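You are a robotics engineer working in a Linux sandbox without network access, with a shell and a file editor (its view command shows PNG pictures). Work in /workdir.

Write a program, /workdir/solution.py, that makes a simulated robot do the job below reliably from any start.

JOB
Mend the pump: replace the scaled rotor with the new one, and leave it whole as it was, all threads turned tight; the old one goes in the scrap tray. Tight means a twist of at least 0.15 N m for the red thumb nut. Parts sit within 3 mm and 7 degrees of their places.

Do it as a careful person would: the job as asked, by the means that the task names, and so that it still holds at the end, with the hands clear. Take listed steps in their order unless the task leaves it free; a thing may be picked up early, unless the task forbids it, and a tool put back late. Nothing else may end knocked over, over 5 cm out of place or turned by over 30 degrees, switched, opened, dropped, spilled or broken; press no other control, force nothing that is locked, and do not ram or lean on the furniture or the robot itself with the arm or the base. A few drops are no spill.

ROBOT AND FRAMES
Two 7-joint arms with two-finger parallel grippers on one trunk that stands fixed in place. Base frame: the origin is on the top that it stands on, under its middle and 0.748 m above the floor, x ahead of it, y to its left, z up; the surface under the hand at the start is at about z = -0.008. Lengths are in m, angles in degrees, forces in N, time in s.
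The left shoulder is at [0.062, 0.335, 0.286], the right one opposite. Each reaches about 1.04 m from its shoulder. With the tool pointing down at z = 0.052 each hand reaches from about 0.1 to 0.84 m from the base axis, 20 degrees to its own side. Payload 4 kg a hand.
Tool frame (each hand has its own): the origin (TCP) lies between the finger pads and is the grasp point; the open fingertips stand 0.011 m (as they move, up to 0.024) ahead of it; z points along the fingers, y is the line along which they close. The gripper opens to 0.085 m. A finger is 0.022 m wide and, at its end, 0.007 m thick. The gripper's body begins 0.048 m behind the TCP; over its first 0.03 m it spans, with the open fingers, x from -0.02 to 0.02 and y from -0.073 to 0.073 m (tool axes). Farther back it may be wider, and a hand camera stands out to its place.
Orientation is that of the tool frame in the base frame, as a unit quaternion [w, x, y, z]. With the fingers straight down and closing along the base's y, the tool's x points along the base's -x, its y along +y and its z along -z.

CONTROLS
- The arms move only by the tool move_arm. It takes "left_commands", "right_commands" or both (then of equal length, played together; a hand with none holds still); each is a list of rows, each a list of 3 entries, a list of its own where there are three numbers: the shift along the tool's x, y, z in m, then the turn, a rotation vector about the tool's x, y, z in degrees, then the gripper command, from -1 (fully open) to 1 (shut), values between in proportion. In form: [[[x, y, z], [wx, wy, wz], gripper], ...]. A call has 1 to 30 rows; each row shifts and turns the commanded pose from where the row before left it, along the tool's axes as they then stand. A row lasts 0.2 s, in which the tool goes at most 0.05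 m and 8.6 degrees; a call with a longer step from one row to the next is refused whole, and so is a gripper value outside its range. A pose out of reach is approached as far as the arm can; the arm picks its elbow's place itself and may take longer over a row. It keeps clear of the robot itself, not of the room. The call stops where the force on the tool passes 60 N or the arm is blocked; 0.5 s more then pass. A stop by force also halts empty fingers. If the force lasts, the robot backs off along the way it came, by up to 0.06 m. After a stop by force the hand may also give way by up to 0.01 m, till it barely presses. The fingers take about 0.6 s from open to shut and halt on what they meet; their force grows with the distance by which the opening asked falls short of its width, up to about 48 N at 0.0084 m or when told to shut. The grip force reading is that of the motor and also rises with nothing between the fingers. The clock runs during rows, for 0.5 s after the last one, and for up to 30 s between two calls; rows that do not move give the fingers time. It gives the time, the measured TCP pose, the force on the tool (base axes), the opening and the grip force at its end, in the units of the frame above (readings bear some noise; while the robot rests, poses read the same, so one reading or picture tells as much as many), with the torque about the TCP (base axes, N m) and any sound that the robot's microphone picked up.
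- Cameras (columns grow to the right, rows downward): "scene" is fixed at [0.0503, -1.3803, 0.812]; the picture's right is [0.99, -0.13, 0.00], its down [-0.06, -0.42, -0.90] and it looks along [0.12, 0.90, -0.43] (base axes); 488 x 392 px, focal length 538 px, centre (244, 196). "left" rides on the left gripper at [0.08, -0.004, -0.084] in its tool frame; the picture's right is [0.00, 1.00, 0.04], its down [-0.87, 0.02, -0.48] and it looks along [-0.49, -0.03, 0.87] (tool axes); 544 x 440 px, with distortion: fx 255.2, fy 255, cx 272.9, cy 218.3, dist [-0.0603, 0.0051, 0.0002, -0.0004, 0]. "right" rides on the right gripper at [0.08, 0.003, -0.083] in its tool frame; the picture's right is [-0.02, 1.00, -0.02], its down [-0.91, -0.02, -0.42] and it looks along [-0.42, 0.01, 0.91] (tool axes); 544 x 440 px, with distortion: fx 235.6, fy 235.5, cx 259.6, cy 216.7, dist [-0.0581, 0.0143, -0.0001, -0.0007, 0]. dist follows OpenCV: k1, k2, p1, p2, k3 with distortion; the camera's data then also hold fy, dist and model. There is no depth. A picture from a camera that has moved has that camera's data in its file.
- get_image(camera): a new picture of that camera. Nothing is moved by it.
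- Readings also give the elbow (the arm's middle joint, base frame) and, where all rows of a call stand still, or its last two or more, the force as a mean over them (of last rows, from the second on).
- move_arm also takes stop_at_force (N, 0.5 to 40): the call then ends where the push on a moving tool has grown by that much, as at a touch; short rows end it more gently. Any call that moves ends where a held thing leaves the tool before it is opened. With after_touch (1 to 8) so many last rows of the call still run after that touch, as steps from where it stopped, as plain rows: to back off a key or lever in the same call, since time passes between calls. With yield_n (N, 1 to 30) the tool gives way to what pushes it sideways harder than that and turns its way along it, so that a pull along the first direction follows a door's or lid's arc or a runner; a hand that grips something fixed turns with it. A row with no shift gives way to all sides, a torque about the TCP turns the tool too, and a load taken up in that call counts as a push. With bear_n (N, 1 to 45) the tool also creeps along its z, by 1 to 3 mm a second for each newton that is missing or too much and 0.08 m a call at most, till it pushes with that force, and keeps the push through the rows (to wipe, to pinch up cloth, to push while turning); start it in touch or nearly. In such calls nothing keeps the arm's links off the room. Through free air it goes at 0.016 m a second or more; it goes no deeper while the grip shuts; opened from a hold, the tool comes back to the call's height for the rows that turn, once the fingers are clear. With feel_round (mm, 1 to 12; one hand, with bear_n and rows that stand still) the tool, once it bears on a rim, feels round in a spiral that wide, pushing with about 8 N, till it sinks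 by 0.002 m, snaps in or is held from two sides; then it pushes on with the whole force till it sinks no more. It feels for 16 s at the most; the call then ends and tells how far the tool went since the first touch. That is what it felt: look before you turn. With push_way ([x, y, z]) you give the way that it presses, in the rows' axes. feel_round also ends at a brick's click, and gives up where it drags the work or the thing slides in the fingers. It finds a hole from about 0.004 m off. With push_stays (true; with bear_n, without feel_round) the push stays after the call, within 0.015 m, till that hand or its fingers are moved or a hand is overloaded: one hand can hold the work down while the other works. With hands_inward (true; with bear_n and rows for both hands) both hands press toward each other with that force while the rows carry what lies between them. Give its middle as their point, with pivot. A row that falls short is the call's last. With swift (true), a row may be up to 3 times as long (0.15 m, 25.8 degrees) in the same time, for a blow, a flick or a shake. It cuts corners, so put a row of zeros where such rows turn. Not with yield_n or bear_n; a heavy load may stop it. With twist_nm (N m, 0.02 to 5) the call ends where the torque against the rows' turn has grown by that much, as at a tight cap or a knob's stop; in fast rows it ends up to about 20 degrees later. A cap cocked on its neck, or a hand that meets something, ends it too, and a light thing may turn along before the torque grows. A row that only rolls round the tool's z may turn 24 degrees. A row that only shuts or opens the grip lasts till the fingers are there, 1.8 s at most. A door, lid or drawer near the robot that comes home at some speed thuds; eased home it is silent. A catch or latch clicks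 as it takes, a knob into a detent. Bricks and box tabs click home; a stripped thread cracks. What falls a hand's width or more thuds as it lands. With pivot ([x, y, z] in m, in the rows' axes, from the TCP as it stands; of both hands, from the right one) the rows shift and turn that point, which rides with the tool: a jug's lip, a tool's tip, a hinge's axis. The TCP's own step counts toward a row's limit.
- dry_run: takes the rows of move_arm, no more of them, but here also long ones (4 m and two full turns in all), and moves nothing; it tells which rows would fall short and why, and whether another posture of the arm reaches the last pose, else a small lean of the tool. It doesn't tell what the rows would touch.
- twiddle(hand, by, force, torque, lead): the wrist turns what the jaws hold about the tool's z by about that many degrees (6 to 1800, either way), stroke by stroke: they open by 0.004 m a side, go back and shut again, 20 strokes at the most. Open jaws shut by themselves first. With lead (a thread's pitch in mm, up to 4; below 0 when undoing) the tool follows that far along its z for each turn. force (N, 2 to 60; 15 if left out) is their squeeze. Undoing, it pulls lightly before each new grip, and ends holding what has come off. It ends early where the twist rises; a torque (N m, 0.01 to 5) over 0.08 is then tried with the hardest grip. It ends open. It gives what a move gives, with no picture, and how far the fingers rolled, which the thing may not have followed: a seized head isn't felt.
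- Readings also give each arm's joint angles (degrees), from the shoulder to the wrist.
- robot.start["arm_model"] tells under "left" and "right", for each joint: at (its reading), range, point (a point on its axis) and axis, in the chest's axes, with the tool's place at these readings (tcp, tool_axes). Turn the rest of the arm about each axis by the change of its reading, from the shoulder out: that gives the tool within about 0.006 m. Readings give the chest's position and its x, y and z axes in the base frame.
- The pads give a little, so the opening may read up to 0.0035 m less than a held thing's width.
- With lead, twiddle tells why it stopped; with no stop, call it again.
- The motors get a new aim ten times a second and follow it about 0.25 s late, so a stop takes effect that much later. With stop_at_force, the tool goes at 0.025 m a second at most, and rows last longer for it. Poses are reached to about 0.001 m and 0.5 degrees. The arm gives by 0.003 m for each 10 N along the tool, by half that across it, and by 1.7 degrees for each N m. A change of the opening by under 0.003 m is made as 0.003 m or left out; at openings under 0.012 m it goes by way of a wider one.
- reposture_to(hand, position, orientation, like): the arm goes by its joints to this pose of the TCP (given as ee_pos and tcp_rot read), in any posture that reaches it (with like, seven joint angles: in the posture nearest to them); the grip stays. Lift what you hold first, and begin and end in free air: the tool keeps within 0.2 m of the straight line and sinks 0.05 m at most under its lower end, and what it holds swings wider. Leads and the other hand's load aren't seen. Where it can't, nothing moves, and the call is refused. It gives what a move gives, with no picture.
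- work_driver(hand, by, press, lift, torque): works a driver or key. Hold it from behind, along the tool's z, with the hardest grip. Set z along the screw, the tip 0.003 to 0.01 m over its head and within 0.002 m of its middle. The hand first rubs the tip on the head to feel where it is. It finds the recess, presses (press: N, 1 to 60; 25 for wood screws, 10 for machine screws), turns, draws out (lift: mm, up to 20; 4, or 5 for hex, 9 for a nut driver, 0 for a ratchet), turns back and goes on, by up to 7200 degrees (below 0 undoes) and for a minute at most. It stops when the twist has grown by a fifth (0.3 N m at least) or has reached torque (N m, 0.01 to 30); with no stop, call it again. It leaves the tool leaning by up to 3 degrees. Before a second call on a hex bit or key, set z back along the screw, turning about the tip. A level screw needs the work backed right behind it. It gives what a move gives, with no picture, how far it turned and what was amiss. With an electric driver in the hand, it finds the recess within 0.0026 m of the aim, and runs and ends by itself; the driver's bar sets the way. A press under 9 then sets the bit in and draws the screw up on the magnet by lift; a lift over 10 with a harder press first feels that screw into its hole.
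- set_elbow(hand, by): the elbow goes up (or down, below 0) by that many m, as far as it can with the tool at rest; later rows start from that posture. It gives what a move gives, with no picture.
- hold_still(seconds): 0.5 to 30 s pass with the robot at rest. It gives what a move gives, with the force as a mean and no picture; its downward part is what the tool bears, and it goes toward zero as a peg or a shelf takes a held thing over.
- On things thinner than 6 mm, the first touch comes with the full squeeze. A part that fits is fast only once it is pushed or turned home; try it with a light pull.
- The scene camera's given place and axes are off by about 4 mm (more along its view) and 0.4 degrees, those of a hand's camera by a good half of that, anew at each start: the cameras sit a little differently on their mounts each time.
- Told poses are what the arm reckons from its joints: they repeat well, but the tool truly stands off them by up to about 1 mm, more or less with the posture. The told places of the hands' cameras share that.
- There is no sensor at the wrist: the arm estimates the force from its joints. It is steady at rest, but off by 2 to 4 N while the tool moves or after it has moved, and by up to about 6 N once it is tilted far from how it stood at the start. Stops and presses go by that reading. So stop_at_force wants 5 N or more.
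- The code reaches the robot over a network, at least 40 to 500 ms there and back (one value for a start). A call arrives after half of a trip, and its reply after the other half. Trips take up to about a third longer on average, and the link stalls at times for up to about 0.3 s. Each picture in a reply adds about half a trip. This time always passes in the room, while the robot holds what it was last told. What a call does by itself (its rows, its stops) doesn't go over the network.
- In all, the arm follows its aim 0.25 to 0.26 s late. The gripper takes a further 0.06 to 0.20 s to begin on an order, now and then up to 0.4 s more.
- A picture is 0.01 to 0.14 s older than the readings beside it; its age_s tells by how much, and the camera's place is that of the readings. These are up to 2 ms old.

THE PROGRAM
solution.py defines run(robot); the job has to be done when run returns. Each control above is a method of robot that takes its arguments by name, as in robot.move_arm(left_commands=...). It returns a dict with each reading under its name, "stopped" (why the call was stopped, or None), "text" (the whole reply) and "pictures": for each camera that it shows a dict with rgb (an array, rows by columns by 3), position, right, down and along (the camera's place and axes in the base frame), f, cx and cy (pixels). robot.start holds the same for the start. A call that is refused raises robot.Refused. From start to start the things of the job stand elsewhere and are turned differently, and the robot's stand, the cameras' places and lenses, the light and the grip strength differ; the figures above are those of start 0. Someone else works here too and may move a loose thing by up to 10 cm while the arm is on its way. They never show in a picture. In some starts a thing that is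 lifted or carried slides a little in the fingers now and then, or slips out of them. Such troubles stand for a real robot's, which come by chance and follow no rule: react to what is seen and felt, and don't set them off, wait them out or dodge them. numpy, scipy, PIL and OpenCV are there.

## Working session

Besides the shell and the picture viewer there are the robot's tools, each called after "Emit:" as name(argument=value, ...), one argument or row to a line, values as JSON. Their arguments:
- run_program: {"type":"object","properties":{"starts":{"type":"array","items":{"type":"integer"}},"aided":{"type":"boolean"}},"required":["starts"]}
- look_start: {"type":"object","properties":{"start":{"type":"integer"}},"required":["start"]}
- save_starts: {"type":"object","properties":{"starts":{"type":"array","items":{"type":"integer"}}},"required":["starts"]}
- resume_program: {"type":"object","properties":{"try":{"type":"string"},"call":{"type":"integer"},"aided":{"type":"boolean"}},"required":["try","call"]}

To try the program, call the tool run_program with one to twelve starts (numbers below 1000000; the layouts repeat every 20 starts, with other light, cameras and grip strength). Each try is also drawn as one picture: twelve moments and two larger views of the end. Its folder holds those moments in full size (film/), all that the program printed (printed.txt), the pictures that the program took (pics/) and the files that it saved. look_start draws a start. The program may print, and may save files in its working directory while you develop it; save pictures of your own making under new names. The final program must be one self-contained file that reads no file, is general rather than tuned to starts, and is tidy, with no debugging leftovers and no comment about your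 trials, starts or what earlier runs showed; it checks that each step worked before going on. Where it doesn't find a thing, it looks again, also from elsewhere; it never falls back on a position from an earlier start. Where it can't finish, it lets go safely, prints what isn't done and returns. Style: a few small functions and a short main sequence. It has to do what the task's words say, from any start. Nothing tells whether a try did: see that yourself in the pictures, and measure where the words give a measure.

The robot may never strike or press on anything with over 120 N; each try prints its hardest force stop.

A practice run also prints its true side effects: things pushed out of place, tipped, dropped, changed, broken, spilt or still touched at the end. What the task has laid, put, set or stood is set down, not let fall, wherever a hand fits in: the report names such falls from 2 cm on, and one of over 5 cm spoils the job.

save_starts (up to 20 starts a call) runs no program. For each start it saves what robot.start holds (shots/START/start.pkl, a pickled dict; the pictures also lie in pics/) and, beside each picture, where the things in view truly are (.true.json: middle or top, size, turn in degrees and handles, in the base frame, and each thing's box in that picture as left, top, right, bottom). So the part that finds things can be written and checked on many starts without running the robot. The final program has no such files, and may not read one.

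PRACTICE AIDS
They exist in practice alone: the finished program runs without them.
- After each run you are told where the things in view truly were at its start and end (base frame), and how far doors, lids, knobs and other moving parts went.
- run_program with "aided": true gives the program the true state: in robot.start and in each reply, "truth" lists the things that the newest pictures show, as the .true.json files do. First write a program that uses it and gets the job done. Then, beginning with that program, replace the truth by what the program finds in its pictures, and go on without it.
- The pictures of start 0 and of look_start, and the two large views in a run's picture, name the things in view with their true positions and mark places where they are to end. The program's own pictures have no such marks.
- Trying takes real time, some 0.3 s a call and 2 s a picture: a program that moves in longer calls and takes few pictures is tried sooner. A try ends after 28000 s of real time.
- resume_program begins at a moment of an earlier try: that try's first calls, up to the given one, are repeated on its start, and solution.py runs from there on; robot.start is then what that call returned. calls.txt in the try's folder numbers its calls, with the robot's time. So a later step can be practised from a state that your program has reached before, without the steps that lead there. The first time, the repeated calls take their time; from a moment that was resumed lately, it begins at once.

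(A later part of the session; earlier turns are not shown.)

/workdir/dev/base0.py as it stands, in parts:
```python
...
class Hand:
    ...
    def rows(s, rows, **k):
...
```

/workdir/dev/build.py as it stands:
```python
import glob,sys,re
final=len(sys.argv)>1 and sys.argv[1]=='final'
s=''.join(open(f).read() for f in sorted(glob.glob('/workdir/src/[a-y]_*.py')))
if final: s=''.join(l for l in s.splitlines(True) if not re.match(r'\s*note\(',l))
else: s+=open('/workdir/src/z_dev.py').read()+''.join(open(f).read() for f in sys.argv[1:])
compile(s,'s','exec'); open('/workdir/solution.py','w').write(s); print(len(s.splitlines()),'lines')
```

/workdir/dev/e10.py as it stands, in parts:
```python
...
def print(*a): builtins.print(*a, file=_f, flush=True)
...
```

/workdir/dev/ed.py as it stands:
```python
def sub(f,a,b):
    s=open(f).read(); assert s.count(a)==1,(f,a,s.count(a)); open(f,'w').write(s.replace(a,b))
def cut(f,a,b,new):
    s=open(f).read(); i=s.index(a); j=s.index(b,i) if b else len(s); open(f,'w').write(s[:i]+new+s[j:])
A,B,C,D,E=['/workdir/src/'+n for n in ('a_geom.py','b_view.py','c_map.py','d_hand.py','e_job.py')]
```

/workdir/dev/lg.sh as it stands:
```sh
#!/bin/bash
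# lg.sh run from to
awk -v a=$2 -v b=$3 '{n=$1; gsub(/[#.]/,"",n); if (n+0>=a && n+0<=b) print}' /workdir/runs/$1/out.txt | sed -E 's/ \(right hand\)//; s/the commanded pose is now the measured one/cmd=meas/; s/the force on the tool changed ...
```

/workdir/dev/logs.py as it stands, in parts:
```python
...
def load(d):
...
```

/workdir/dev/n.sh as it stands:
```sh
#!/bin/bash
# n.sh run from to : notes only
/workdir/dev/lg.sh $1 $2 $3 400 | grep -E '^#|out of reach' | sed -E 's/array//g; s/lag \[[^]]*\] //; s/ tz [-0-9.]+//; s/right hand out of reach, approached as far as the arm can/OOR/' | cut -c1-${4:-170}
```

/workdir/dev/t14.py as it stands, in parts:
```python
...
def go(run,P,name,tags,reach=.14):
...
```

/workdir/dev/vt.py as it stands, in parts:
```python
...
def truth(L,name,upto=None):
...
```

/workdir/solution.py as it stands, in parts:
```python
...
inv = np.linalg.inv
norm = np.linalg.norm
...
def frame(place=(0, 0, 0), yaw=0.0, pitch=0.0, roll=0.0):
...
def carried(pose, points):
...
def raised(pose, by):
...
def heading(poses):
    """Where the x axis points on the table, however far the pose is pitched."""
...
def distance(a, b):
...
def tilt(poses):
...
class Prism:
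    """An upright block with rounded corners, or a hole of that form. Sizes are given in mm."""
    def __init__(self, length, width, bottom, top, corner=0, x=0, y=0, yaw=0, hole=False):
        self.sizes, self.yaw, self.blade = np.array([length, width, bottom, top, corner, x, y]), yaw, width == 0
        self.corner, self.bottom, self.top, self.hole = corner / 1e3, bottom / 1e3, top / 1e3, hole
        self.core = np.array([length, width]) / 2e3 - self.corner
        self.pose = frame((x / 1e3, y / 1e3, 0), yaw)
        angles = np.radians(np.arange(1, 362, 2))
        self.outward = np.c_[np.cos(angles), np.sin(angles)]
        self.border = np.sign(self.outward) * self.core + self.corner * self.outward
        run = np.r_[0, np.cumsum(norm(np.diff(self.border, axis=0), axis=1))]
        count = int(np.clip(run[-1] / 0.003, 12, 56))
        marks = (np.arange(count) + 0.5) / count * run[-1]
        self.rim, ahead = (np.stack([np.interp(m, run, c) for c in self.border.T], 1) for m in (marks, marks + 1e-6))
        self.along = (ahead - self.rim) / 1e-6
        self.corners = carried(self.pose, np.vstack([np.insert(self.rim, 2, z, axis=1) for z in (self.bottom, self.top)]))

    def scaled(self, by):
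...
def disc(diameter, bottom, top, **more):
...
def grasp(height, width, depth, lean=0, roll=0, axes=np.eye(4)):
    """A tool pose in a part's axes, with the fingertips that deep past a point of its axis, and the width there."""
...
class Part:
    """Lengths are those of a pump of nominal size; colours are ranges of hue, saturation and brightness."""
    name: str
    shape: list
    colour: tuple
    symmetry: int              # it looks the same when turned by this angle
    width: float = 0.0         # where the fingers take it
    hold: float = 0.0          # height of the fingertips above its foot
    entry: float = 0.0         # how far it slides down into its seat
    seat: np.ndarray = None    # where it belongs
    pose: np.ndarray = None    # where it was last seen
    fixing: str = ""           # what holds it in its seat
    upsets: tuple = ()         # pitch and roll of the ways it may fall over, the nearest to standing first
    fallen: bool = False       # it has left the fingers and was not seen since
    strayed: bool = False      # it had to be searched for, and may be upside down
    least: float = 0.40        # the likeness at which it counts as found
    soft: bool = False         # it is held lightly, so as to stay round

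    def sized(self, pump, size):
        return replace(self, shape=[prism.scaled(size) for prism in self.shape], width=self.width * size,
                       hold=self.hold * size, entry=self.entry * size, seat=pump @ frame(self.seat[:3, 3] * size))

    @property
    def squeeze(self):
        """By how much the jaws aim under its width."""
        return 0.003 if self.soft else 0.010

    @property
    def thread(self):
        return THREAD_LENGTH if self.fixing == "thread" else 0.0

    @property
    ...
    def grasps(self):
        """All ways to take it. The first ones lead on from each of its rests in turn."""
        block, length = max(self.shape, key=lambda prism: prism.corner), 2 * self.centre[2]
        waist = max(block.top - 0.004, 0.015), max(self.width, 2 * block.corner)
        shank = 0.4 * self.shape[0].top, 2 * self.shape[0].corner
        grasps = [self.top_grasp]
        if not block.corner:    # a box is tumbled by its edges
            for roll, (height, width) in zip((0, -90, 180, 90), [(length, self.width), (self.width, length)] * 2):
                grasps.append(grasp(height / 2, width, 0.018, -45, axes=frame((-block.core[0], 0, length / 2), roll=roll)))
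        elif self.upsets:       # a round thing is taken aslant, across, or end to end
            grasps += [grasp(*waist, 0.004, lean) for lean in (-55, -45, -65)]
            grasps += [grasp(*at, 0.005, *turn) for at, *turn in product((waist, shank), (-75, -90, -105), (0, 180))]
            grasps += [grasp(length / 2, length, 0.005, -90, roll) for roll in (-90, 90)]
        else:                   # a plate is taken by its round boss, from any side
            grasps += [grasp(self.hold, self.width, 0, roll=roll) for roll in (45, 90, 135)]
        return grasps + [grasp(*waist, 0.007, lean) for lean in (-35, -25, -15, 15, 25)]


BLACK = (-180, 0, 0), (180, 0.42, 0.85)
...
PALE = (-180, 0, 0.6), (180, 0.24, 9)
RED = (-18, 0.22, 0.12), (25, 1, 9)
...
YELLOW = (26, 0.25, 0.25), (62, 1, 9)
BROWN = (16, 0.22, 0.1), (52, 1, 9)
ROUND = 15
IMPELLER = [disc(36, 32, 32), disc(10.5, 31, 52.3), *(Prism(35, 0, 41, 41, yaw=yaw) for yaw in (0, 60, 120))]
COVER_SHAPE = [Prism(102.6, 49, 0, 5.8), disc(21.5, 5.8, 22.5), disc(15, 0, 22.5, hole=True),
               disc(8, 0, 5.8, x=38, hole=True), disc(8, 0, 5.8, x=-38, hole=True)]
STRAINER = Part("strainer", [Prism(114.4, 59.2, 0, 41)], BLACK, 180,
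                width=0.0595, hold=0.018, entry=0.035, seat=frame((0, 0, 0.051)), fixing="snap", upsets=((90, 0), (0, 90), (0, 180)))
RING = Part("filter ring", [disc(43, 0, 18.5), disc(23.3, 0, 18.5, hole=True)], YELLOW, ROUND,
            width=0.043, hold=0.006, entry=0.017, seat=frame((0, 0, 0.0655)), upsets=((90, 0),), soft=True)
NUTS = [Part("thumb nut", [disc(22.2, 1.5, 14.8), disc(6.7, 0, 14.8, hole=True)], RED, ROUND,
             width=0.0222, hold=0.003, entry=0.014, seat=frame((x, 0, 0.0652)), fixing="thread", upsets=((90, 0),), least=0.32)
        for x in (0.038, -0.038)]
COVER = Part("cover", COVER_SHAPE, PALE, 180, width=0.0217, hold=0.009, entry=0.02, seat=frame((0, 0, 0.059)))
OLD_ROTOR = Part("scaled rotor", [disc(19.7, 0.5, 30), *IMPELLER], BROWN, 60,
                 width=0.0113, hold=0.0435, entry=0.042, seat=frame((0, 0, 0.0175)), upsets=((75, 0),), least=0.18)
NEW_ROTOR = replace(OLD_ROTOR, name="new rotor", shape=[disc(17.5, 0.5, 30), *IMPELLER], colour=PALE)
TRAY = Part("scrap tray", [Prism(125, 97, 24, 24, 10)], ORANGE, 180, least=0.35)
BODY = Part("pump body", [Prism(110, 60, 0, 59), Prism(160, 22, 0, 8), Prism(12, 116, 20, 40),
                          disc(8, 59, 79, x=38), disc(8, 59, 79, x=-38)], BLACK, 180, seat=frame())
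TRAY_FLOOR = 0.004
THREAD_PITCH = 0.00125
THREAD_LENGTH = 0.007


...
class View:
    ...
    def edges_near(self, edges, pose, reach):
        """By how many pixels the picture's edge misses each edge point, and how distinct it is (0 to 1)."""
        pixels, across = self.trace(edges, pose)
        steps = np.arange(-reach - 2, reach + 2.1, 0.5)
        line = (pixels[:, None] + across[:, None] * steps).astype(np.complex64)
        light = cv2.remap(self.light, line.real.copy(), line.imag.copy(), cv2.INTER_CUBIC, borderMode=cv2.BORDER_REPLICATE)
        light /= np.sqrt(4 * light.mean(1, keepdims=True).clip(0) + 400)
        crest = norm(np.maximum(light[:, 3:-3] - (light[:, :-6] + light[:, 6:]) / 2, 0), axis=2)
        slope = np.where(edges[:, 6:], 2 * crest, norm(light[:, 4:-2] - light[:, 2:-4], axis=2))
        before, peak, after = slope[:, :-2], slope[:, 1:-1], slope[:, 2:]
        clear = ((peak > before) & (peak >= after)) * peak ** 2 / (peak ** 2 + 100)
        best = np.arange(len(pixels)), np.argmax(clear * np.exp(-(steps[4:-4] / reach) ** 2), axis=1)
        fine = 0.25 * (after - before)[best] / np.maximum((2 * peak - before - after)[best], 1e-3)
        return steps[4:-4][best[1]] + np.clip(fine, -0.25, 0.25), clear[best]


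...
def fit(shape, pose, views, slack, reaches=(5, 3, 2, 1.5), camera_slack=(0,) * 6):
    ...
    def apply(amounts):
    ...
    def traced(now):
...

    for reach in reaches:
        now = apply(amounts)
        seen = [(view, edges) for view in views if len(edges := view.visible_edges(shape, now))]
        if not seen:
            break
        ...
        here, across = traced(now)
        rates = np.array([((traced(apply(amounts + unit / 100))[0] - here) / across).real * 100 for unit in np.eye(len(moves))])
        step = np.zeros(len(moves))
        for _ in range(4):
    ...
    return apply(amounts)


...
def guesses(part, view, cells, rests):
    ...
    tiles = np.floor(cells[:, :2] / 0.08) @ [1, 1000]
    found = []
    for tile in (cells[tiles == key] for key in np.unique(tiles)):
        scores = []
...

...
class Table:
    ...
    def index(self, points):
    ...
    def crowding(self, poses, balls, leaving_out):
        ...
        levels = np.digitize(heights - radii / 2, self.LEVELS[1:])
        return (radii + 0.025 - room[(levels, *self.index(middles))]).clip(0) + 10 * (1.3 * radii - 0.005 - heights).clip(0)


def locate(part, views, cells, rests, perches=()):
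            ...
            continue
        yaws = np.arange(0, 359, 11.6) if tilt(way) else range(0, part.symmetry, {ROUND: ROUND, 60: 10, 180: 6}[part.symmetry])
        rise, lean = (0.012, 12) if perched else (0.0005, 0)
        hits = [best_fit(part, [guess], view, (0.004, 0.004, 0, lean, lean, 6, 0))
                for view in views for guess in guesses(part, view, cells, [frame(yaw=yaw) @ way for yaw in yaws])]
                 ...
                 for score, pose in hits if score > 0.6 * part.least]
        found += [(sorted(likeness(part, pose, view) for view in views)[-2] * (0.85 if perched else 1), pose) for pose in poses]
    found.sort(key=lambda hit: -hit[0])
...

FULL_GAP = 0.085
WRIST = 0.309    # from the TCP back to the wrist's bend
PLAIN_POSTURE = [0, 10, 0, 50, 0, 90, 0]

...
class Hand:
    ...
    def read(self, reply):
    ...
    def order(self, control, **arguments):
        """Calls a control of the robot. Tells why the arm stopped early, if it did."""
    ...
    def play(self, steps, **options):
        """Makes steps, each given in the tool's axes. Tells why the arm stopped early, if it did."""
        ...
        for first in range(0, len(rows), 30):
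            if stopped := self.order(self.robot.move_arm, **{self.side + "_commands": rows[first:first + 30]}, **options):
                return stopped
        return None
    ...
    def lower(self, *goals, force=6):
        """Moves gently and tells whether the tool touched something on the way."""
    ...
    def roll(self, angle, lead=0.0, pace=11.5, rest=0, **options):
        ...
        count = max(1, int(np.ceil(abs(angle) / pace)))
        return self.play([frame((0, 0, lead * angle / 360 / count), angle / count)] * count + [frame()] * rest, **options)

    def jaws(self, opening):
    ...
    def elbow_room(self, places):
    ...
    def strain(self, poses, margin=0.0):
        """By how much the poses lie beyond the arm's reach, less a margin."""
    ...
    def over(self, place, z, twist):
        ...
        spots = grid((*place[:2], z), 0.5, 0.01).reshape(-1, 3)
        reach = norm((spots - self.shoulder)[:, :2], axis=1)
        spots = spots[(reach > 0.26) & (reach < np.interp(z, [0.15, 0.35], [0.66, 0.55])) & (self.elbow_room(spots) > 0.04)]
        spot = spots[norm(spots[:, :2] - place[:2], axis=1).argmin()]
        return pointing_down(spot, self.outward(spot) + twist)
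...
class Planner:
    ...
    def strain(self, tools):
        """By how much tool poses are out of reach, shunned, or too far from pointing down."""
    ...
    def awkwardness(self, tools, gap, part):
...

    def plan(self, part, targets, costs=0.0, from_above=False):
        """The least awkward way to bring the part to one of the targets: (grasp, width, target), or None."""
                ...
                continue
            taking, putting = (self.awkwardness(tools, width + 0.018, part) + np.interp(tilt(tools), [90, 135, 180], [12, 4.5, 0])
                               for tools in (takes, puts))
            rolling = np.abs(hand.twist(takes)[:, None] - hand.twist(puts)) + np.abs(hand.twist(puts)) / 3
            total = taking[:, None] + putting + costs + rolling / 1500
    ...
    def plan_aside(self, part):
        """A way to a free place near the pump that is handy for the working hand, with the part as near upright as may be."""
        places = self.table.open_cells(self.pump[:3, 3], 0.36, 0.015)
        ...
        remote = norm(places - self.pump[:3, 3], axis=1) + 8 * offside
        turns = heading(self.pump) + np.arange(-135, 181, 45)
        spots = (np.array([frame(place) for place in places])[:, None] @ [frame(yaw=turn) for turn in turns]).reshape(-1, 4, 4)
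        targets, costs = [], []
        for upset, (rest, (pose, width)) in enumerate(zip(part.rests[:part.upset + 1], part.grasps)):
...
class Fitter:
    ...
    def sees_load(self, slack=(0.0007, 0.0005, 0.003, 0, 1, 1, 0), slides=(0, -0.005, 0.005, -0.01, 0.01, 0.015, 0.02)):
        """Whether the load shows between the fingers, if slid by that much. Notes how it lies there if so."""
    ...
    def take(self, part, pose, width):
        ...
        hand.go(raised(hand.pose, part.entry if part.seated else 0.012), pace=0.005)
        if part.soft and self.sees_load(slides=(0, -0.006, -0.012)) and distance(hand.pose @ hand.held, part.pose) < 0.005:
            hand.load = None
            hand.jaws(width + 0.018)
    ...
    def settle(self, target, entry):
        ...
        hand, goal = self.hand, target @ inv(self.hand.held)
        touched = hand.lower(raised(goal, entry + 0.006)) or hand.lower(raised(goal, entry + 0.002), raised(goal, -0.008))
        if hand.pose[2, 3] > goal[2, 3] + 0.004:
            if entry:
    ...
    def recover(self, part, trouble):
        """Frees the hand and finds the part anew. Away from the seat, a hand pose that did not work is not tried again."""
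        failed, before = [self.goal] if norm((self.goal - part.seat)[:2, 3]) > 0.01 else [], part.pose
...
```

```bash
cd /workdir && PYTHONPATH=dev python - <<'E'
from ed import *
sub(A,'''        self.corners = carried(self.pose, np.vstack([np.insert(self.rim, 2, z, axis=1) for z in (self.bottom, self.top)]))
''','''        rims = [np.insert(self.rim, 2, z, axis=1) for z in (self.bottom, self.top)]
        self.corners = carried(self.pose, np.vstack(rims))
''')
sub(A,'''                grasps.append(grasp(height / 2, width, 0.018, -45, axes=frame((-block.core[0], 0, length / 2), roll=roll)))
''','''                end = frame((-block.core[0], 0, length / 2), roll=roll)
                grasps.append(grasp(height / 2, width, 0.018, -45, axes=end))
''')
cut(A,'STRAINER = Part(','NEW_ROTOR =','''STRAINER = Part("strainer", [Prism(114.4, 59.2, 0, 41)], BLACK, 180,
                width=0.0595, hold=0.018, entry=0.035, seat=frame((0, 0, 0.051)),
                upsets=((90, 0), (0, 90), (0, 180)))
RING = Part("filter ring", [disc(43, 0, 18.5), disc(23.3, 0, 18.5, hole=True)], YELLOW, ROUND,
            width=0.043, hold=0.006, entry=0.017, seat=frame((0, 0, 0.0655)),
            upsets=((90, 0),), soft=True)
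NUTS = [Part("thumb nut", [disc(22.2, 1.5, 14.8), disc(6.7, 0, 14.8, hole=True)], RED, ROUND,
             width=0.0222, hold=0.003, entry=0.014, seat=frame((x, 0, 0.0652)),
             upsets=((90, 0),), thread=0.007, least=0.32) for x in (0.038, -0.038)]
COVER = Part("cover", COVER_SHAPE, PALE, 180,
             width=0.0217, hold=0.009, entry=0.02, seat=frame((0, 0, 0.059)))
OLD_ROTOR = Part("scaled rotor", [disc(19.7, 0.5, 30), *IMPELLER], BROWN, 60,
                 width=0.0113, hold=0.0435, entry=0.042, seat=frame((0, 0, 0.0175)),
                 upsets=((75, 0),), least=0.18)
''')
sub(A,'''    fixing: str = ""           # what holds it in its seat
''','''    thread: float = 0.0        # how far it is screwed down after that
''')
s=open(A).read()
l='''    thread: float = 0.0        # how far it is screwed down after that
'''
s=s.replace(l,'').replace('''    seat: np.ndarray = None''',l+'''    seat: np.ndarray = None'''); open(A,'w').write(s)
cut(A,'''    @property
    def thread(self):''','''    @property
    def seated''','')
sub(A,'THREAD_LENGTH = 0.007\n','')
sub(B,'''        light = cv2.remap(self.light, line.real.copy(), line.imag.copy(), cv2.INTER_CUBIC, borderMode=cv2.BORDER_REPLICATE)
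''','''        light = cv2.remap(self.light, line.real.copy(), line.imag.copy(), cv2.INTER_CUBIC, None, cv2.BORDER_REPLICATE)
''')
sub(B,'''        rates = np.array([((traced(apply(amounts + unit / 100))[0] - here) / across).real * 100 for unit in np.eye(len(moves))])
''','''        moved = np.array([traced(apply(amounts + unit / 100))[0] for unit in np.eye(len(moves))])
        rates = ((moved - here) / across).real * 100
''')
sub(C,'''        return (radii + 0.025 - room[(levels, *self.index(middles))]).clip(0) + 10 * (1.3 * radii - 0.005 - heights).clip(0)
''','''        too_near, too_low = radii + 0.025 - room[(levels, *self.index(middles))], 1.3 * radii - 0.005 - heights
        return too_near.clip(0) + 10 * too_low.clip(0)
''')
sub(C,'''        yaws = np.arange(0, 359, 11.6) if tilt(way) else range(0, part.symmetry, {ROUND: ROUND, 60: 10, 180: 6}[part.symmetry])
        rise, lean = (0.012, 12) if perched else (0.0005, 0)
''','''        yaws = np.arange(0, 359, 11.6) if tilt(way) else upright_yaws
        rise, lean, trust = (0.012, 12, 0.85) if perched else (0.0005, 0, 1)
''')
sub(C,'''    found = []
    for way''','''    found, upright_yaws = [], range(0, part.symmetry, {ROUND: ROUND, 60: 10, 180: 6}[part.symmetry])
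    for way''')
sub(C,' * (0.85 if perched else 1), pose)',' * trust, pose)')
sub(D,'''            if stopped := self.order(self.robot.move_arm, **{self.side + "_commands": rows[first:first + 30]}, **options):
''','''            options[self.side + "_commands"] = rows[first:first + 30]
            if stopped := self.order(self.robot.move_arm, **options):
''')
sub(D,'''        return self.play([frame((0, 0, lead * angle / 360 / count), angle / count)] * count + [frame()] * rest, **options)
''','''        step = frame((0, 0, lead * angle / 360 / count), angle / count)
        return self.play([step] * count + [frame()] * rest, **options)
''')
sub(D,'''        reach = norm((spots - self.shoulder)[:, :2], axis=1)
        spots = spots[(reach > 0.26) & (reach < np.interp(z, [0.15, 0.35], [0.66, 0.55])) & (self.elbow_room(spots) > 0.04)]
''','''        reach, longest = norm((spots - self.shoulder)[:, :2], axis=1), np.interp(z, [0.15, 0.35], [0.66, 0.55])
        spots = spots[(reach > 0.26) & (reach < longest) & (self.elbow_room(spots) > 0.04)]
''')
cut(E,'''    def plan(self, part, targets''','''            rolling =''','''    def effort(self, tools, width, part):
        """The awkwardness of taking or putting at these poses, with that of a leaning hand."""
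        return self.awkwardness(tools, width + FINGER_ROOM, part) + np.interp(tilt(tools), [90, 135, 180], [12, 4.5, 0])

    def choices(self, part, from_above):
        """The grasps, and the turns of them about the part's axis, that are open to the hand."""
        if self.hand.load:
            return [(inv(self.hand.held), self.hand.gap)], part.spins[:1]
        if part.seated:
            return [part.top_grasp], part.spins[:1]
        return [part.top_grasp] if from_above else part.grasps, part.spins

    def plan(self, part, targets, costs=0.0, from_above=False):
        """The least awkward way to bring the part to one of the targets: (grasp, width, target), or None."""
        hand, plans = self.hand, []
        grasps, spins = self.choices(part, from_above)
        for pose, width in grasps:
            takes, puts = part.pose @ spins @ pose, targets @ pose
            if not hand.load and self.strain(takes).min() > 0.003:
                continue
            taking, putting = self.effort(takes, width, part), self.effort(puts, width, part)
''')
s=open(E).read(); s=s.replace('width + 0.018','width + FINGER_ROOM'); open(E,'w').write(s)
sub(D,'FULL_GAP = 0.085\n','FULL_GAP = 0.085\nFINGER_ROOM = 0.018    # how much wider than a part the fingers open for it\n')
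sub(D,'WRIST = 0.309    #','WRIST = 0.309          #')
sub(E,'A way to a free place near the pump that is handy for the working hand, with the part as near upright as may be.','A way to a free place, handy for the working hand, with the part as near upright as may be.')
sub(E,'''        turns = heading(self.pump) + np.arange(-135, 181, 45)
        spots = (np.array([frame(place) for place in places])[:, None] @ [frame(yaw=turn) for turn in turns]).reshape(-1, 4, 4)
''','''        turns = [frame(yaw=heading(self.pump) + turn) for turn in range(-135, 181, 45)]
        spots = (np.array([frame(place) for place in places])[:, None] @ turns).reshape(-1, 4, 4)
''')
sub(E,'''        if part.soft and self.sees_load(slides=(0, -0.006, -0.012)) and distance(hand.pose @ hand.held, part.pose) < 0.005:
''','''        seen = part.soft and self.sees_load(slides=(0, -0.006, -0.012))
        if seen and distance(hand.pose @ hand.held, part.pose) < 0.005:
''')
sub(E,'''        touched = hand.lower(raised(goal, entry + 0.006)) or hand.lower(raised(goal, entry + 0.002), raised(goal, -0.008))
''','''        touched = (hand.lower(raised(goal, entry + 0.006))
                   or hand.lower(raised(goal, entry + 0.002), raised(goal, -0.008)))
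''')
sub(E,'Away from the seat, a hand pose that did not work is not tried again.','Away from the seat, a pose that failed is not tried again.')
E
python dev/build.py final; awk 'length>120' solution.py | wc -l; grep -n 'note\|truth\|open(' solution.py; python - <<'E'
import ast,collections,re
s=open('/workdir/solution.py').read(); t=ast.parse(s)
names=[n.name for n in ast.walk(t) if isinstance(n,(ast.FunctionDef,ast.ClassDef))]+[x.id for n in t.body if isinstance(n,ast.Assign) for x in n.targets if isinstance(x,ast.Name)]
print('unused',[n for n in set(names) if len(re.findall(r'\b%s\b'%n,s))<2])
E
cd dev; OMP_NUM_THREADS=1 python -c "
from t14 import *
go('025_start49',OLD_ROTOR,'scaled rotor',(435,437,439),.024)"; cd ..; python dev/build.py
```

```text
1272 lines
0
unused []
025_start49 (435, 437, 439) ['0.33 e1 t32/34', '0.12 e8 t0/34', '0.10 e20 t75/34', '0.08 e32 t73/34'] 8s
1327 lines
```

Emit:
run_program(
  starts=[50,52,53,54,55,56,58,59,62,64,67,71],
  aided=true,
)

```text
start 50: the program ran to its end; ended at 1462 s after 796 calls; force stops 0; side effects: none; picture: runs/026_start50/film.png
truly, at the start (base frame, m): new rotor middle [0.268, 0.187, 0.024], turned 68.0 degrees; pump strainer middle [0.239, 0.047, 0.065], turned -87.0 degrees; scrap tray top [0.368, -0.209, 0.004], turned -70.0 degrees; pump leaflet middle [0.558, -0.093, 0.131], turned -92.0 degrees; scrap tray middle [0.368, -0.209, 0.012], turned -70.0 degrees; black stand middle [0.429, -0.366, 0.01], turned 172.0 degrees; rotor stand middle [0.164, 0.265, 0.01], turned -143.0 degrees
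truly, at the end (base frame, m): new rotor middle [0.239, 0.047, 0.04], turned 153.0 degrees; pump strainer middle [0.239, 0.047, 0.065], turned -86.0 degrees; scaled rotor middle [0.365, -0.209, 0.027], turned -115.0 degrees; scrap tray top [0.368, -0.209, 0.004], turned -70.0 degrees
Trying again, as the thumb nut slipped out of the fingers.
Trying again, as the fingers met something beside the thumb nut.
Trying again, as the fingers met something beside the thumb nut.
Trying again, as the fingers met something beside the thumb nut.
Thumb nut tight at 0.32 N m.
Thumb nut tight at 0.25 N m.

start 52: the program ran to its end; ended at 1263 s after 685 calls; force stops 0; side effects: none; picture: runs/026_start52/film.png
truly, at the start (base frame, m): new rotor middle [0.558, 0.093, 0.022], turned -113.0 degrees; pump cover middle [0.49, -0.003, 0.064], turned 179.0 degrees; filter ring middle [0.49, -0.003, 0.068], turned 179.0 degrees; pump strainer middle [0.49, -0.003, 0.065], turned 179.0 degrees; scrap tray top [0.265, 0.045, 0.002], turned -179.0 degrees; pump leaflet middle [0.385, -0.291, 0.123], turned 158.0 degrees; scrap tray middle [0.265, 0.045, 0.01], turned -179.0 degrees; rotor stand middle [0.714, 0.043, 0.008], turned 52.0 degrees
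truly, at the end (base frame, m): new rotor middle [0.49, -0.002, 0.039], turned -120.0 degrees; pump cover middle [0.491, -0.002, 0.064], turned 179.0 degrees; pump strainer middle [0.49, -0.003, 0.065], turned 179.0 degrees; scaled rotor middle [0.264, 0.042, 0.026], turned -149.0 degrees; scrap tray top [0.265, 0.045, 0.002], turned -179.0 degrees
Thumb nut tight at 0.36 N m.
Thumb nut tight at 0.46 N m.

start 53: the program ran to its end; ended at 1387 s after 780 calls; force stops 0; side effects: none; picture: runs/026_start53/film.png
truly, at the start (base frame, m): new rotor middle [0.374, 0.192, 0.023], turned -175.0 degrees; pump strainer middle [0.298, 0.125, 0.067], turned -89.0 degrees; scrap tray top [0.264, -0.166, 0.002], turned -126.0 degrees; pump leaflet middle [0.646, 0.179, 0.122], turned -104.0 degrees; scrap tray middle [0.264, -0.166, 0.01], turned -126.0 degrees; black stand middle [0.571, -0.284, 0.008], turned -134.0 degrees; rotor stand middle [0.257, 0.351, 0.008], turned 19.0 degrees
truly, at the end (base frame, m): new rotor middle [0.298, 0.124, 0.039], turned -88.0 degrees; pump strainer middle [0.298, 0.125, 0.067], turned -89.0 degrees; scaled rotor middle [0.26, -0.166, 0.027], turned -110.0 degrees; scrap tray top [0.264, -0.166, 0.002], turned -126.0 degrees
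Thumb nut tight at 0.42 N m.
Thumb nut tight at 0.50 N m.

start 54: the program ran to its end; ended at 804 s after 360 calls; force stops 0; side effects: none; picture: runs/026_start54/film.png
truly, at the start (base frame, m): new rotor middle [0.345, 0.064, 0.02], turned -96.0 degrees; pump strainer middle [0.235, 0.106, 0.062], turned -97.0 degrees; scrap tray top [0.27, -0.208, -0.001], turned -108.0 degrees; rotor stand middle [0.289, 0.309, 0.006], turned 121.0 degrees; scrap tray middle [0.27, -0.208, 0.007], turned -108.0 degrees; pump leaflet middle [0.596, 0.042, 0.121], turned -85.0 degrees; black stand middle [0.359, -0.378, 0.006], turned 177.0 degrees
truly, at the end (base frame, m): new rotor middle [0.345, 0.064, 0.02], turned -96.0 degrees; pump cover middle [0.234, 0.105, 0.061], turned -97.0 degrees; filter ring middle [0.359, 0.149, 0.004], turned -142.0 degrees; red thumb nut middle [0.298, 0.209, 0.002], turned -164.0 degrees; pump strainer middle [0.284, -0.049, 0.014], turned 173.0 degrees; scrap tray top [0.27, -0.208, -0.001], turned -108.0 degrees
Trying again, as the thumb nut is not where it was.
Trying again, as the thumb nut slipped out of the fingers.
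Trying again, as the fingers met something beside the thumb nut.
Trying again, as the thumb nut slipped out of the fingers.
Trying again, as the thumb nut slipped out of the fingers.
Trying again, as the thumb nut slipped out of the fingers.
Trying again, as the thumb nut slipped out of the fingers.
Stopped, as the fingers met something beside the thumb nut. Not done: thumb nut off; cover off; scaled rotor into the scrap tray; new rotor into the pump; cover on; thumb nut on and tight; thumb nut on and tight; filter ring on; strainer on

start 55: the program ran to its end; ended at 1217 s after 760 calls; force stops 0; side effects: none; picture: runs/026_start55/film.png
truly, at the start (base frame, m): new rotor middle [0.337, 0.158, 0.017], turned 171.0 degrees; pump strainer middle [0.291, 0.046, 0.061], turned -92.0 degrees; scrap tray top [0.182, -0.004, -0.004], turned -91.0 degrees; pump leaflet middle [0.533, 0.106, 0.122], turned -77.0 degrees; rotor stand middle [0.24, 0.264, 0.002], turned 163.0 degrees; black stand middle [0.535, -0.348, 0.002], turned 137.0 degrees; scrap tray middle [0.182, -0.004, 0.004], turned -91.0 degrees
truly, at the end (base frame, m): new rotor middle [0.291, 0.047, 0.034], turned -93.0 degrees; pump strainer middle [0.291, 0.046, 0.061], turned -92.0 degrees; scaled rotor middle [0.181, -0.005, 0.021], turned -92.0 degrees; scrap tray top [0.182, -0.004, -0.004], turned -91.0 degrees
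Thumb nut tight at 0.30 N m.
Thumb nut tight at 0.47 N m.

start 56: the program ran to its end; ended at 1073 s after 667 calls; force stops 0; side effects: none; picture: runs/026_start56/film.png
truly, at the start (base frame, m): new rotor middle [0.351, -0.1, 0.027], turned -142.0 degrees; pump strainer middle [0.487, 0.028, 0.074], turned 4.0 degrees; scrap tray top [0.653, 0.025, 0.003], turned 31.0 degrees; rotor stand middle [0.331, 0.045, 0.01], turned -31.0 degrees; pump leaflet middle [0.559, 0.347, 0.122], turned 16.0 degrees; scrap tray middle [0.653, 0.025, 0.011], turned 31.0 degrees
truly, at the end (base frame, m): new rotor middle [0.486, 0.027, 0.045], turned -173.0 degrees; pump cover middle [0.487, 0.029, 0.073], turned 4.0 degrees; pump strainer middle [0.487, 0.028, 0.074], turned 4.0 degrees; scaled rotor middle [0.65, 0.027, 0.03], turned 0.0 degrees; scrap tray top [0.653, 0.025, 0.003], turned 31.0 degrees
Thumb nut tight at 0.38 N m.
Thumb nut tight at 0.39 N m.

start 58: the program ran to its end; ended at 1240 s after 761 calls; force stops 0; side effects: none; picture: runs/026_start58/film.png
truly, at the start (base frame, m): new rotor middle [0.223, 0.055, 0.021], turned 148.0 degrees; pump cover middle [0.343, -0.013, 0.067], turned 6.0 degrees; filter ring middle [0.343, -0.013, 0.071], turned 6.0 degrees; pump strainer middle [0.343, -0.013, 0.068], turned 6.0 degrees; scrap tray top [0.606, -0.049, -0.002], turned 38.0 degrees; pump leaflet middle [0.406, 0.284, 0.119], turned 19.0 degrees; scrap tray middle [0.606, -0.049, 0.007], turned 38.0 degrees; rotor stand middle [0.127, -0.029, 0.006], turned -45.0 degrees
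truly, at the end (base frame, m): new rotor middle [0.342, -0.012, 0.039], turned 126.0 degrees; pump cover middle [0.343, -0.013, 0.067], turned 6.0 degrees; filter ring middle [0.343, -0.014, 0.071], turned 5.0 degrees; pump strainer middle [0.343, -0.013, 0.068], turned 6.0 degrees; scaled rotor middle [0.603, -0.048, 0.025], turned -19.0 degrees; scrap tray top [0.606, -0.049, -0.002], turned 38.0 degrees
Thumb nut tight at 0.48 N m.
Thumb nut tight at 0.34 N m.

start 59: the program ran to its end; ended at 1413 s after 727 calls; force stops 0; side effects: none; picture: runs/026_start59/film.png
truly, at the start (base frame, m): new rotor middle [0.426, 0.213, 0.02], turned -18.0 degrees; pump strainer middle [0.288, 0.067, 0.064], turned -89.0 degrees; scrap tray top [0.297, -0.103, -0.001], turned -79.0 degrees; rotor stand middle [0.324, 0.256, 0.005], turned 141.0 degrees; pump leaflet middle [0.563, -0.064, 0.126], turned -90.0 degrees; scrap tray middle [0.297, -0.103, 0.007], turned -79.0 degrees
truly, at the end (base frame, m): new rotor middle [0.289, 0.067, 0.037], turned 31.0 degrees; pump strainer middle [0.288, 0.067, 0.064], turned -89.0 degrees; scaled rotor middle [0.296, -0.105, 0.024], turned -109.0 degrees; scrap tray top [0.297, -0.103, -0.001], turned -79.0 degrees
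Thumb nut tight at 0.32 N m.
Thumb nut tight at 0.42 N m.

start 62: the program ran to its end; ended at 354 s after 64 calls; force stops 0; side effects: none; picture: runs/026_start62/film.png
truly, at the start (base frame, m): new rotor middle [0.277, 0.37, 0.019], turned 5.0 degrees; pump strainer middle [0.329, 0.065, 0.063], turned -93.0 degrees; scrap tray top [0.326, -0.281, -0.002], turned -96.0 degrees; pump leaflet middle [0.571, -0.055, 0.119], turned -104.0 degrees; rotor stand middle [0.286, 0.289, 0.005], turned -160.0 degrees; scrap tray middle [0.326, -0.281, 0.006], turned -96.0 degrees; black stand middle [0.481, -0.412, 0.005], turned -152.0 degrees
truly, at the end (base frame, m): new rotor middle [0.277, 0.37, 0.019], turned 5.0 degrees; pump strainer middle [0.329, 0.065, 0.063], turned -93.0 degrees; scrap tray top [0.326, -0.281, -0.002], turned -96.0 degrees; black stand middle [0.481, -0.412, 0.005], turned -152.0 degrees; scrap tray middle [0.326, -0.281, 0.006], turned -96.0 degrees; pump leaflet middle [0.571, -0.055, 0.119], turned -104.0 degrees
Stopped, as the new rotor was not found. Not done: the whole repair

start 64: the program ran to its end; ended at 1057 s after 695 calls; force stops 0; side effects: none; picture: runs/026_start64/film.png
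truly, at the start (base frame, m): new rotor middle [0.149, 0.258, 0.018], turned 117.0 degrees; pump strainer middle [0.305, 0.108, 0.06], turned -86.0 degrees; scrap tray top [0.294, -0.214, -0.002], turned -129.0 degrees; pump leaflet middle [0.634, -0.028, 0.12], turned -70.0 degrees; rotor stand middle [0.197, 0.311, 0.004], turned -139.0 degrees; scrap tray middle [0.294, -0.214, 0.006], turned -129.0 degrees
truly, at the end (base frame, m): pump strainer middle [0.305, 0.108, 0.06], turned -86.0 degrees; scaled rotor middle [0.295, -0.216, 0.022], turned -130.0 degrees; scrap tray top [0.294, -0.214, -0.002], turned -129.0 degrees
Thumb nut tight at 0.32 N m.
Thumb nut tight at 0.29 N m.

start 67: the program ran to its end; ended at 1318 s after 833 calls; force stops 0; side effects: none; picture: runs/026_start67/film.png
truly, at the start (base frame, m): new rotor middle [0.2, 0.254, 0.025], turned -171.0 degrees; pump strainer middle [0.304, 0.086, 0.073], turned -95.0 degrees; scrap tray top [0.21, -0.265, 0.002], turned -119.0 degrees; pump leaflet middle [0.554, 0.085, 0.13], turned -80.0 degrees; rotor stand middle [0.31, 0.259, 0.009], turned -172.0 degrees; scrap tray middle [0.21, -0.265, 0.01], turned -119.0 degrees
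truly, at the end (base frame, m): new rotor middle [0.304, 0.087, 0.043], turned -95.0 degrees; pump strainer middle [0.304, 0.086, 0.073], turned -95.0 degrees; scaled rotor middle [0.209, -0.265, 0.029], turned -135.0 degrees; scrap tray top [0.21, -0.265, 0.002], turned -119.0 degrees
Thumb nut tight at 0.43 N m.
Thumb nut tight at 0.39 N m.

start 71: the program ran to its end; ended at 1208 s after 779 calls; force stops 0; side effects: none; picture: runs/026_start71/film.png
truly, at the start (base frame, m): 
truly, at the end (base frame, m): new rotor middle [0.204, 0.035, 0.035], turned 91.0 degrees; pump strainer middle [0.204, 0.035, 0.061], turned -89.0 degrees; scaled rotor middle [0.198, -0.183, 0.023], turned -91.0 degrees; scrap tray top [0.197, -0.183, -0.001], turned -77.0 degrees
Thumb nut tight at 0.39 N m.
Thumb nut tight at 0.40 N m.
```

```bash
cd /workdir; dev/n.sh 026_start62 0 64 150; cd dev; python drops.py 026_start54 026_start50 | cut -c1-170; cd ..; n=$(grep -m1 TROUBLE runs/026_start54/out.txt | cut -d' ' -f1 | tr -d '#'); dev/n.sh 026_start54 $((n-8)) $((n+75)) 130
```

```text
#25 pump [0.3284 0.0636 0.0427] 0.954343748444925 0.0001553948422936685 [-0.0011 -0.0002 -0.0009 -0.0922 0.0279 0.1147] 0.725531432035595 
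#25 locate scrap tray [(0.48, ([ 0.327, -0.284, -0.005]), 0), (0.48, ([ 0.327, -0.285, -0.005]), 0)] 
#25 locate new rotor [(0.05, ([ 0.665, 0.023, -0.006]), 0), (0.04, ([ 0.666, 0.024, -0.006]), 0)] 
#31 locate new rotor [(0.03, ([ 0.547, 0.104, -0.006]), 0), (0.01, ([0.379, 0.012, 0.003]), 75)] 
#31 locate new rotor [(0.18, ([0.326, 0.015, 0.073]), 73), (0.17, ([0.326, 0.015, 0.073]), 73)] 
#37 locate new rotor [(0.12, ([0.328, 0.017, 0.08 ]), 77), (0.09, ([0.302, 0.035, 0.061]), 72)] 
#39 locate new rotor [(0.04, ([ 0.474, -0.432, 0.003]), 75), (0.03, ([0.59 , 0.042, 0.003]), 75)] 
#41 locate new rotor [(0.14, ([0.581, 0.101, 0.003]), 75), (0.09, ([0.59 , 0.042, 0.003]), 75)] 
#48 locate new rotor [(0.04, ([0.563, 0.124, 0.007]), 63), (0.01, ([0.555, 0.113, 0. ]), 23)] 
#51 locate new rotor [(0.13, ([0.581, 0.101, 0.003]), 75), (0.09, ([0.59 , 0.042, 0.003]), 75)] 
#53 locate new rotor [(0.03, ([0.723, 0.085, 0.003]), 75), (0.01, ([0.752, 0.147, 0.003]), 75)] 
#55 locate new rotor [(0.01, ([0.719, 0.089, 0.003]), 75), (0.0, ([ 0.661, -0.036, -0.006]), 0)] 
#57 locate new rotor [(0.0, ([ 0.661, -0.036, -0.006]), 0), (0.0, ([ 0.84 , -0.218, 0.003]), 75)] 
#59 locate new rotor [(0.0, ([ 0.47 , -0.325, 0.003]), 75), (0.0, ([0.284, 0.375, 0.003]), 75)] 
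#61 locate new rotor [(0.0, ([0.366, 0.067, 0.003]), 75), (0.0, ([-0.026, 0.052, 0.003]), 75)] 
#63 locate new rotor [(0.0, ([-0.026, 0.052, 0.003]), 75), (0.0, ([-0.049, 0.061, 0.003]), 75)] 
#64 FAILED 
#64 END clock 334.2 cpu 236 pics 29 
start50 ['DONE'] 
  T157 thumb nut [(9, 90), (67, 0)] | 178 190 200 fingers met something beside thumb n
start54 ['FAILED'] | 195 thumb nut not where was 
  T220 thumb nut [(2, 0), (63, 0)] | 242 fingers met something beside thumb n 
  T255 thumb nut [(2, 0), (63, 0)] 
  T281 thumb nut [(2, 0), (63, 0)] 
  T307 thumb nut [(2, 0), (63, 0)] 
  T333 thumb nut [(2, 0), (63, 0)] | 355 fingers met something beside thumb n
#187 hold thumb nut 0.31 [-0.1 -0.1 1. ] 0.3 ERR [-4. -1.1 -4.4] yaw 7 tilt 0
#189 put thumb nut True [0. 1. 3.6] 
#192 sees thumb nut 0.7 [-0.7 -0.5 0. ] ERR [-4.7 -1.5 -7.6] yaw 7 tilt 0
#192 plan thumb nut [(0.4, 0, 22, 0)] 
#195 sees thumb nut 0.16 [-0.3 -0.2 0.5] ERR [-1.8 -6.2 -4.3] yaw 4 tilt 0
#195 TROUBLE the thumb nut is not where it was 
#198 sees thumb nut 0.13 [-0.9 0.2 0.2] ERR [-2.4 -5.7 -4.6] yaw 4 tilt 0
#199 sees thumb nut 0.14 [-1.2 0.3 0.3] ERR [-2.6 -5.7 -4.5] yaw 4 tilt 0
#205 locate thumb nut [(0.39, ([ 0.297, 0.211, -0.012]), 0), (0.39, ([ 0.297, 0.212, -0.012]), 0)] 
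#205 locate thumb nut [(0.45, ([ 0.297, 0.208, -0.006]), 5), (0.44, ([ 0.297, 0.208, -0.006]), 4)] 
#211 locate thumb nut [(0.41, ([0.23 , 0.071, 0.056]), 1), (0.39, ([0.231, 0.07 , 0.054]), 13)] 
#211 plan thumb nut [(0.5, 0, 22, 0), (3.1, 15, 22, 0), (3.3, 15, 22, 0)] 
#213 sees thumb nut 0.45 [-0. 0.3 0. ] ERR [-1.3 0.2 -0.1] yaw 0 tilt 0
#215 sees thumb nut 0.46 [-0.1 0.7 0. ] ERR [-1.4 0.9 -0.1] yaw 0 tilt 0
#218 hold thumb nut 0.22 [-0. -0.5 0. ] 1.3 ERR [-1.8 1.2 -0.1] yaw 0 tilt 0
#220 TROUBLE the thumb nut slipped out of the fingers 
#222 hold thumb nut -0.03 [-0.1 -0. 6.1] 1.6 ERR [-2.9 1.5 48. ] yaw 0 tilt 0
#225 sees thumb nut 0.09 [-0.5 0.3 -0.5] ERR [-2. -5.6 -5.3] yaw 4 tilt 0
#231 locate thumb nut [(0.36, ([ 0.297, 0.211, -0.012]), 0), (0.36, ([ 0.297, 0.211, -0.012]), 0)] 
#231 locate thumb nut [(0.46, ([ 0.297, 0.209, -0.007]), 4), (0.46, ([ 0.297, 0.208, -0.007]), 4)] 
#237 locate thumb nut [(0.43, ([0.23 , 0.069, 0.054]), 14), (0.42, ([0.23 , 0.071, 0.056]), 1)] 
#237 plan thumb nut [(1.7, 0, 22, 0), (1.9, 15, 22, 0), (2.9, 15, 22, 0)] 
#239 sees thumb nut 0.42 [-0.2 0.4 0. ] ERR [-1. 0.6 -1.9] yaw 4 tilt 0
#241 sees thumb nut 0.36 [0.1 0.6 0. ] ERR [-0.9 1.2 -1.9] yaw 4 tilt 0
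#242 TROUBLE the fingers met something beside the thumb nut 
#246 sees thumb nut 0.51 [-0.4 -0.9 0. ] ERR [-1.3 0.2 -1.9] yaw 3 tilt 0
#246 plan thumb nut [(1.8, 0, 22, 0), (1.9, 15, 22, 0), (3.0, 15, 22, 0)] 
#248 sees thumb nut 0.39 [ 0.3 -0.9 -0. ] ERR [-1.1 -0.7 -1.9] yaw 4 tilt 0
#250 sees thumb nut 0.35 [ 0.5 -0.6 0. ] ERR [-0.6 -1.2 -1.9] yaw 5 tilt 0
#253 hold thumb nut 0.19 [ 0. 0.5 -0.1] 14.1 ERR [-0.3 -0.9 -1.9] yaw 4 tilt 0
#255 TROUBLE the thumb nut slipped out of the fingers 
#257 hold thumb nut -0.01 [ -3.6 -2.8 -18.3] 14.2 ERR [-1.5 -2.4 70.7] yaw 5 tilt 0
#260 sees thumb nut 0.09 [-0.9 0.3 -0.1] ERR [-2.4 -5.6 -4.8] yaw 4 tilt 0
#266 locate thumb nut [(0.42, ([ 0.297, 0.212, -0.013]), 0), (0.4, ([ 0.297, 0.212, -0.013]), 0)] 
#266 locate thumb nut [(0.44, ([ 0.297, 0.208, -0.007]), 8), (0.43, ([ 0.297, 0.209, -0.007]), 4)] 
```

```bash
cd /workdir; dev/lg.sh 026_start54 19 32 170; cd dev; python - <<'E'
from vt import *
import re
for d in sorted(glob.glob('/workdir/runs/02[2-6]_*')):
    x=[l for l in open(d+'/out.txt') if ' pump [' in l][0]
    L=pickle.load(open(d+'/log.pkl','rb')); t=truth(L,'pump strainer')
    p=np.array(x.split('[')[1].split(']')[0].split(),float); size,rise=map(float,x.split(']')[1].split('[')[0].split()); e=np.array(x.split('[')[2].split(']')[0].split(),float)
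    err=(p-[*t['centre'][:2],t['foot_top_z'][0]])*1e3
    if abs(err).max()>1.8 or abs(rise)>.003 or float(x.split(']')[2])<.6: print(d[-11:],err.round(1),'%.3f rise %.1f'%(size,rise*1e3),(e*[1e3,1e3,1e3,1,1,1]).round(1),x.split(']')[2][:5])
E
python show.py 026_start62 6 8 10 12 14 16 41 43 49 -f
```

```text
 .20 44.8 15 [0.2379 0.0943 0.1521] lag [-0.1 0.2 0. ] f [ 0.6 -0.4 0.8] tz 0.05 gap 0.0851 q [ 42 36 -39 96 26 57 68]
 .22 48.9 13 [0.2372 0.0965 0.1236] lag [-0.3 -0.7 -0.1] f [ 1. -0.1 1.1] tz 0.08 gap 0.02 q [ 55 34 -18 99 14 49 4]
 .24 51.7 12 stop_at_force=6 [0.237 0.0981 0.1049] lag [0. 0. 0.] f [0.4 1.2 1.9] tz -0.02 gap 0.02 q [ 56 36 -18 99 14 47 3] !! stopped in row 7: FORCE; the commanded po
 .25 53.2 3 [0.2379 0.0972 0.1439] lag [ 0.5 -0.2 0.2] f [-0.5 1.2 1.5] tz -0.09 gap 0.02 q [ 55 32 -19 97 13 52 5]
#25 pump [0.2339 0.102 0.0371] 0.9798222972171181 0.0012290492863596125 [-0.0016 -0.0007 -0.0024 -0.1083 0.279 0.2438] 0.32926517012647866 
#25 locate scrap tray [(0.61, array([ 0.269, -0.211, -0.012]), 0), (0.59, array([ 0.269, -0.211, -0.012]), 0)] 
#25 locate new rotor [(0.24, array([ 0.345, 0.064, -0.01 ]), 0), (0.23, array([ 0.345, 0.064, -0.01 ]), 0)] 
#25 plan strainer [(0.4, 0, 58, 0)] 
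 .26 74.1 3 [0.234 0.1019 0.1487] lag [ 0.6 -0.4 0.2] f [0. 1.3 0.7] tz -0.03 gap 0.077 q [ 55 32 -19 96 13 54 4]
#27 sees strainer 0.41 [-1.2 -1. 0. ] ERR [-2.2 -4.9 -4.8] yaw -1 tilt 0
 .28 76.5 5 [0.2327 0.1006 0.101 ] lag [ 0.6 -0.8 -0.5] f [-0.5 -0.4 1.5] tz 0.01 gap 0.077 q [ 57 36 -17 99 14 47 1]
#29 sees strainer 0.43 [-0. 0.1 0. ] ERR [-2.3 -4.8 -4.8] yaw -1 tilt 0
 .30 80.0 10 stop_at_force=8 [0.233 0.1013 0.0741] lag [ 0.9 -0.7 -0.1] f [-0.2 0.9 1.7] tz 0.07 gap 0.077 q [ 57 39 -16 101 15 42 0]
 .31 82.0 1 [0.234 0.1014 0.0749] lag [ 1.9 -0.6 0.7] f [ 2.5 -0.2 3.7] tz 0.13 gap 0.0551 q [ 57 39 -16 101 15 42 0]
#32 hold strainer 0.48 [-0.2 -0.1 -0. ] 0.0 ERR [-2.5 -5. -4.8] yaw -1 tilt 0
022_start13 [ 0.5  0.  -0.5] 0.963 rise -3.6 [ 2.3 -0.2  6.9 -0.3 -0.3 -0.3]  0.63
022_start17 [-0.5  0.1  0. ] 0.939 rise 3.3 [ 0.5  0.8 -3.8  0.   0.2  0.1]  0.70
022_start18 [0.  0.2 0. ] 1.024 rise 3.6 [-1.5  0.9 -4.9 -0.2  0.   0.1]  0.57
023_start18 [0.1 0.1 0. ] 1.023 rise 3.0 [-1.6  1.  -4.6 -0.2  0.   0.1]  0.49
023_start25 [ 0.1  0.6 -0.9] 1.054 rise 3.3 [ 0.6  0.1 -5.6 -0.3  0.1 -0. ]  0.65
/023_start9 [0.4 0.2 0.2] 1.028 rise -4.2 [-0.6 -3.7 -2.  -0.3 -0.2 -0.2]  0.70
024_start20 [-0.6 -0.5  0.7] 0.994 rise -3.1 [-0.7 -2.4  0.1  0.1  0.3  0.2]  0.70
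024_start32 [ 0.3 -0.6 -0.3] 0.944 rise 4.0 [-1.4 -0.  -6.6 -0.  -0.1  0. ]  0.69
024_start34 [ 0.9 -0.2 -5.8] 0.929 rise -0.4 [ 1.8 -2.8  1.6 -0.2  0.  -0.1]  0.58
024_start36 [ 0.1  0.  -0.4] 1.048 rise 5.0 [ 1.4  3.5 -0.5 -0.1  0.2  0. ]  0.62
024_start37 [1.  0.8 0.5] 0.943 rise 2.2 [-1.2 -0.1 -4.2 -0.3  0.  -0. ]  0.56
025_start41 [ 0.5 -0.1 -0.2] 0.958 rise -0.7 [ 0.5 -1.1 -1.5 -0.3  0.1  0. ]  0.58
025_start42 [-0.1 -0.1  0.1] 0.955 rise -5.5 [-0.6 -2.5  3.6 -0.1  0.1  0.1]  0.71
025_start46 [ 0.5 -0.9  0.3] 0.956 rise 0.1 [ 2.1 -1.3 -5.4 -0.1  0.1 -0.1]  0.59
026_start52 [ 0.1  0.  -0.3] 0.944 rise -4.8 [-0.2 -3.4  2.6 -0.5 -0.   0.1]  0.74
026_start54 [-1.1 -4.  -5.9] 0.980 rise 1.2 [-1.6 -0.7 -2.4 -0.1  0.3  0.2]  0.32
026_start58 [-0.2  0.   0. ] 1.023 rise -3.0 [ 1.4 -2.3 -0.1 -0.3 -0.1 -0.1]  0.67
```

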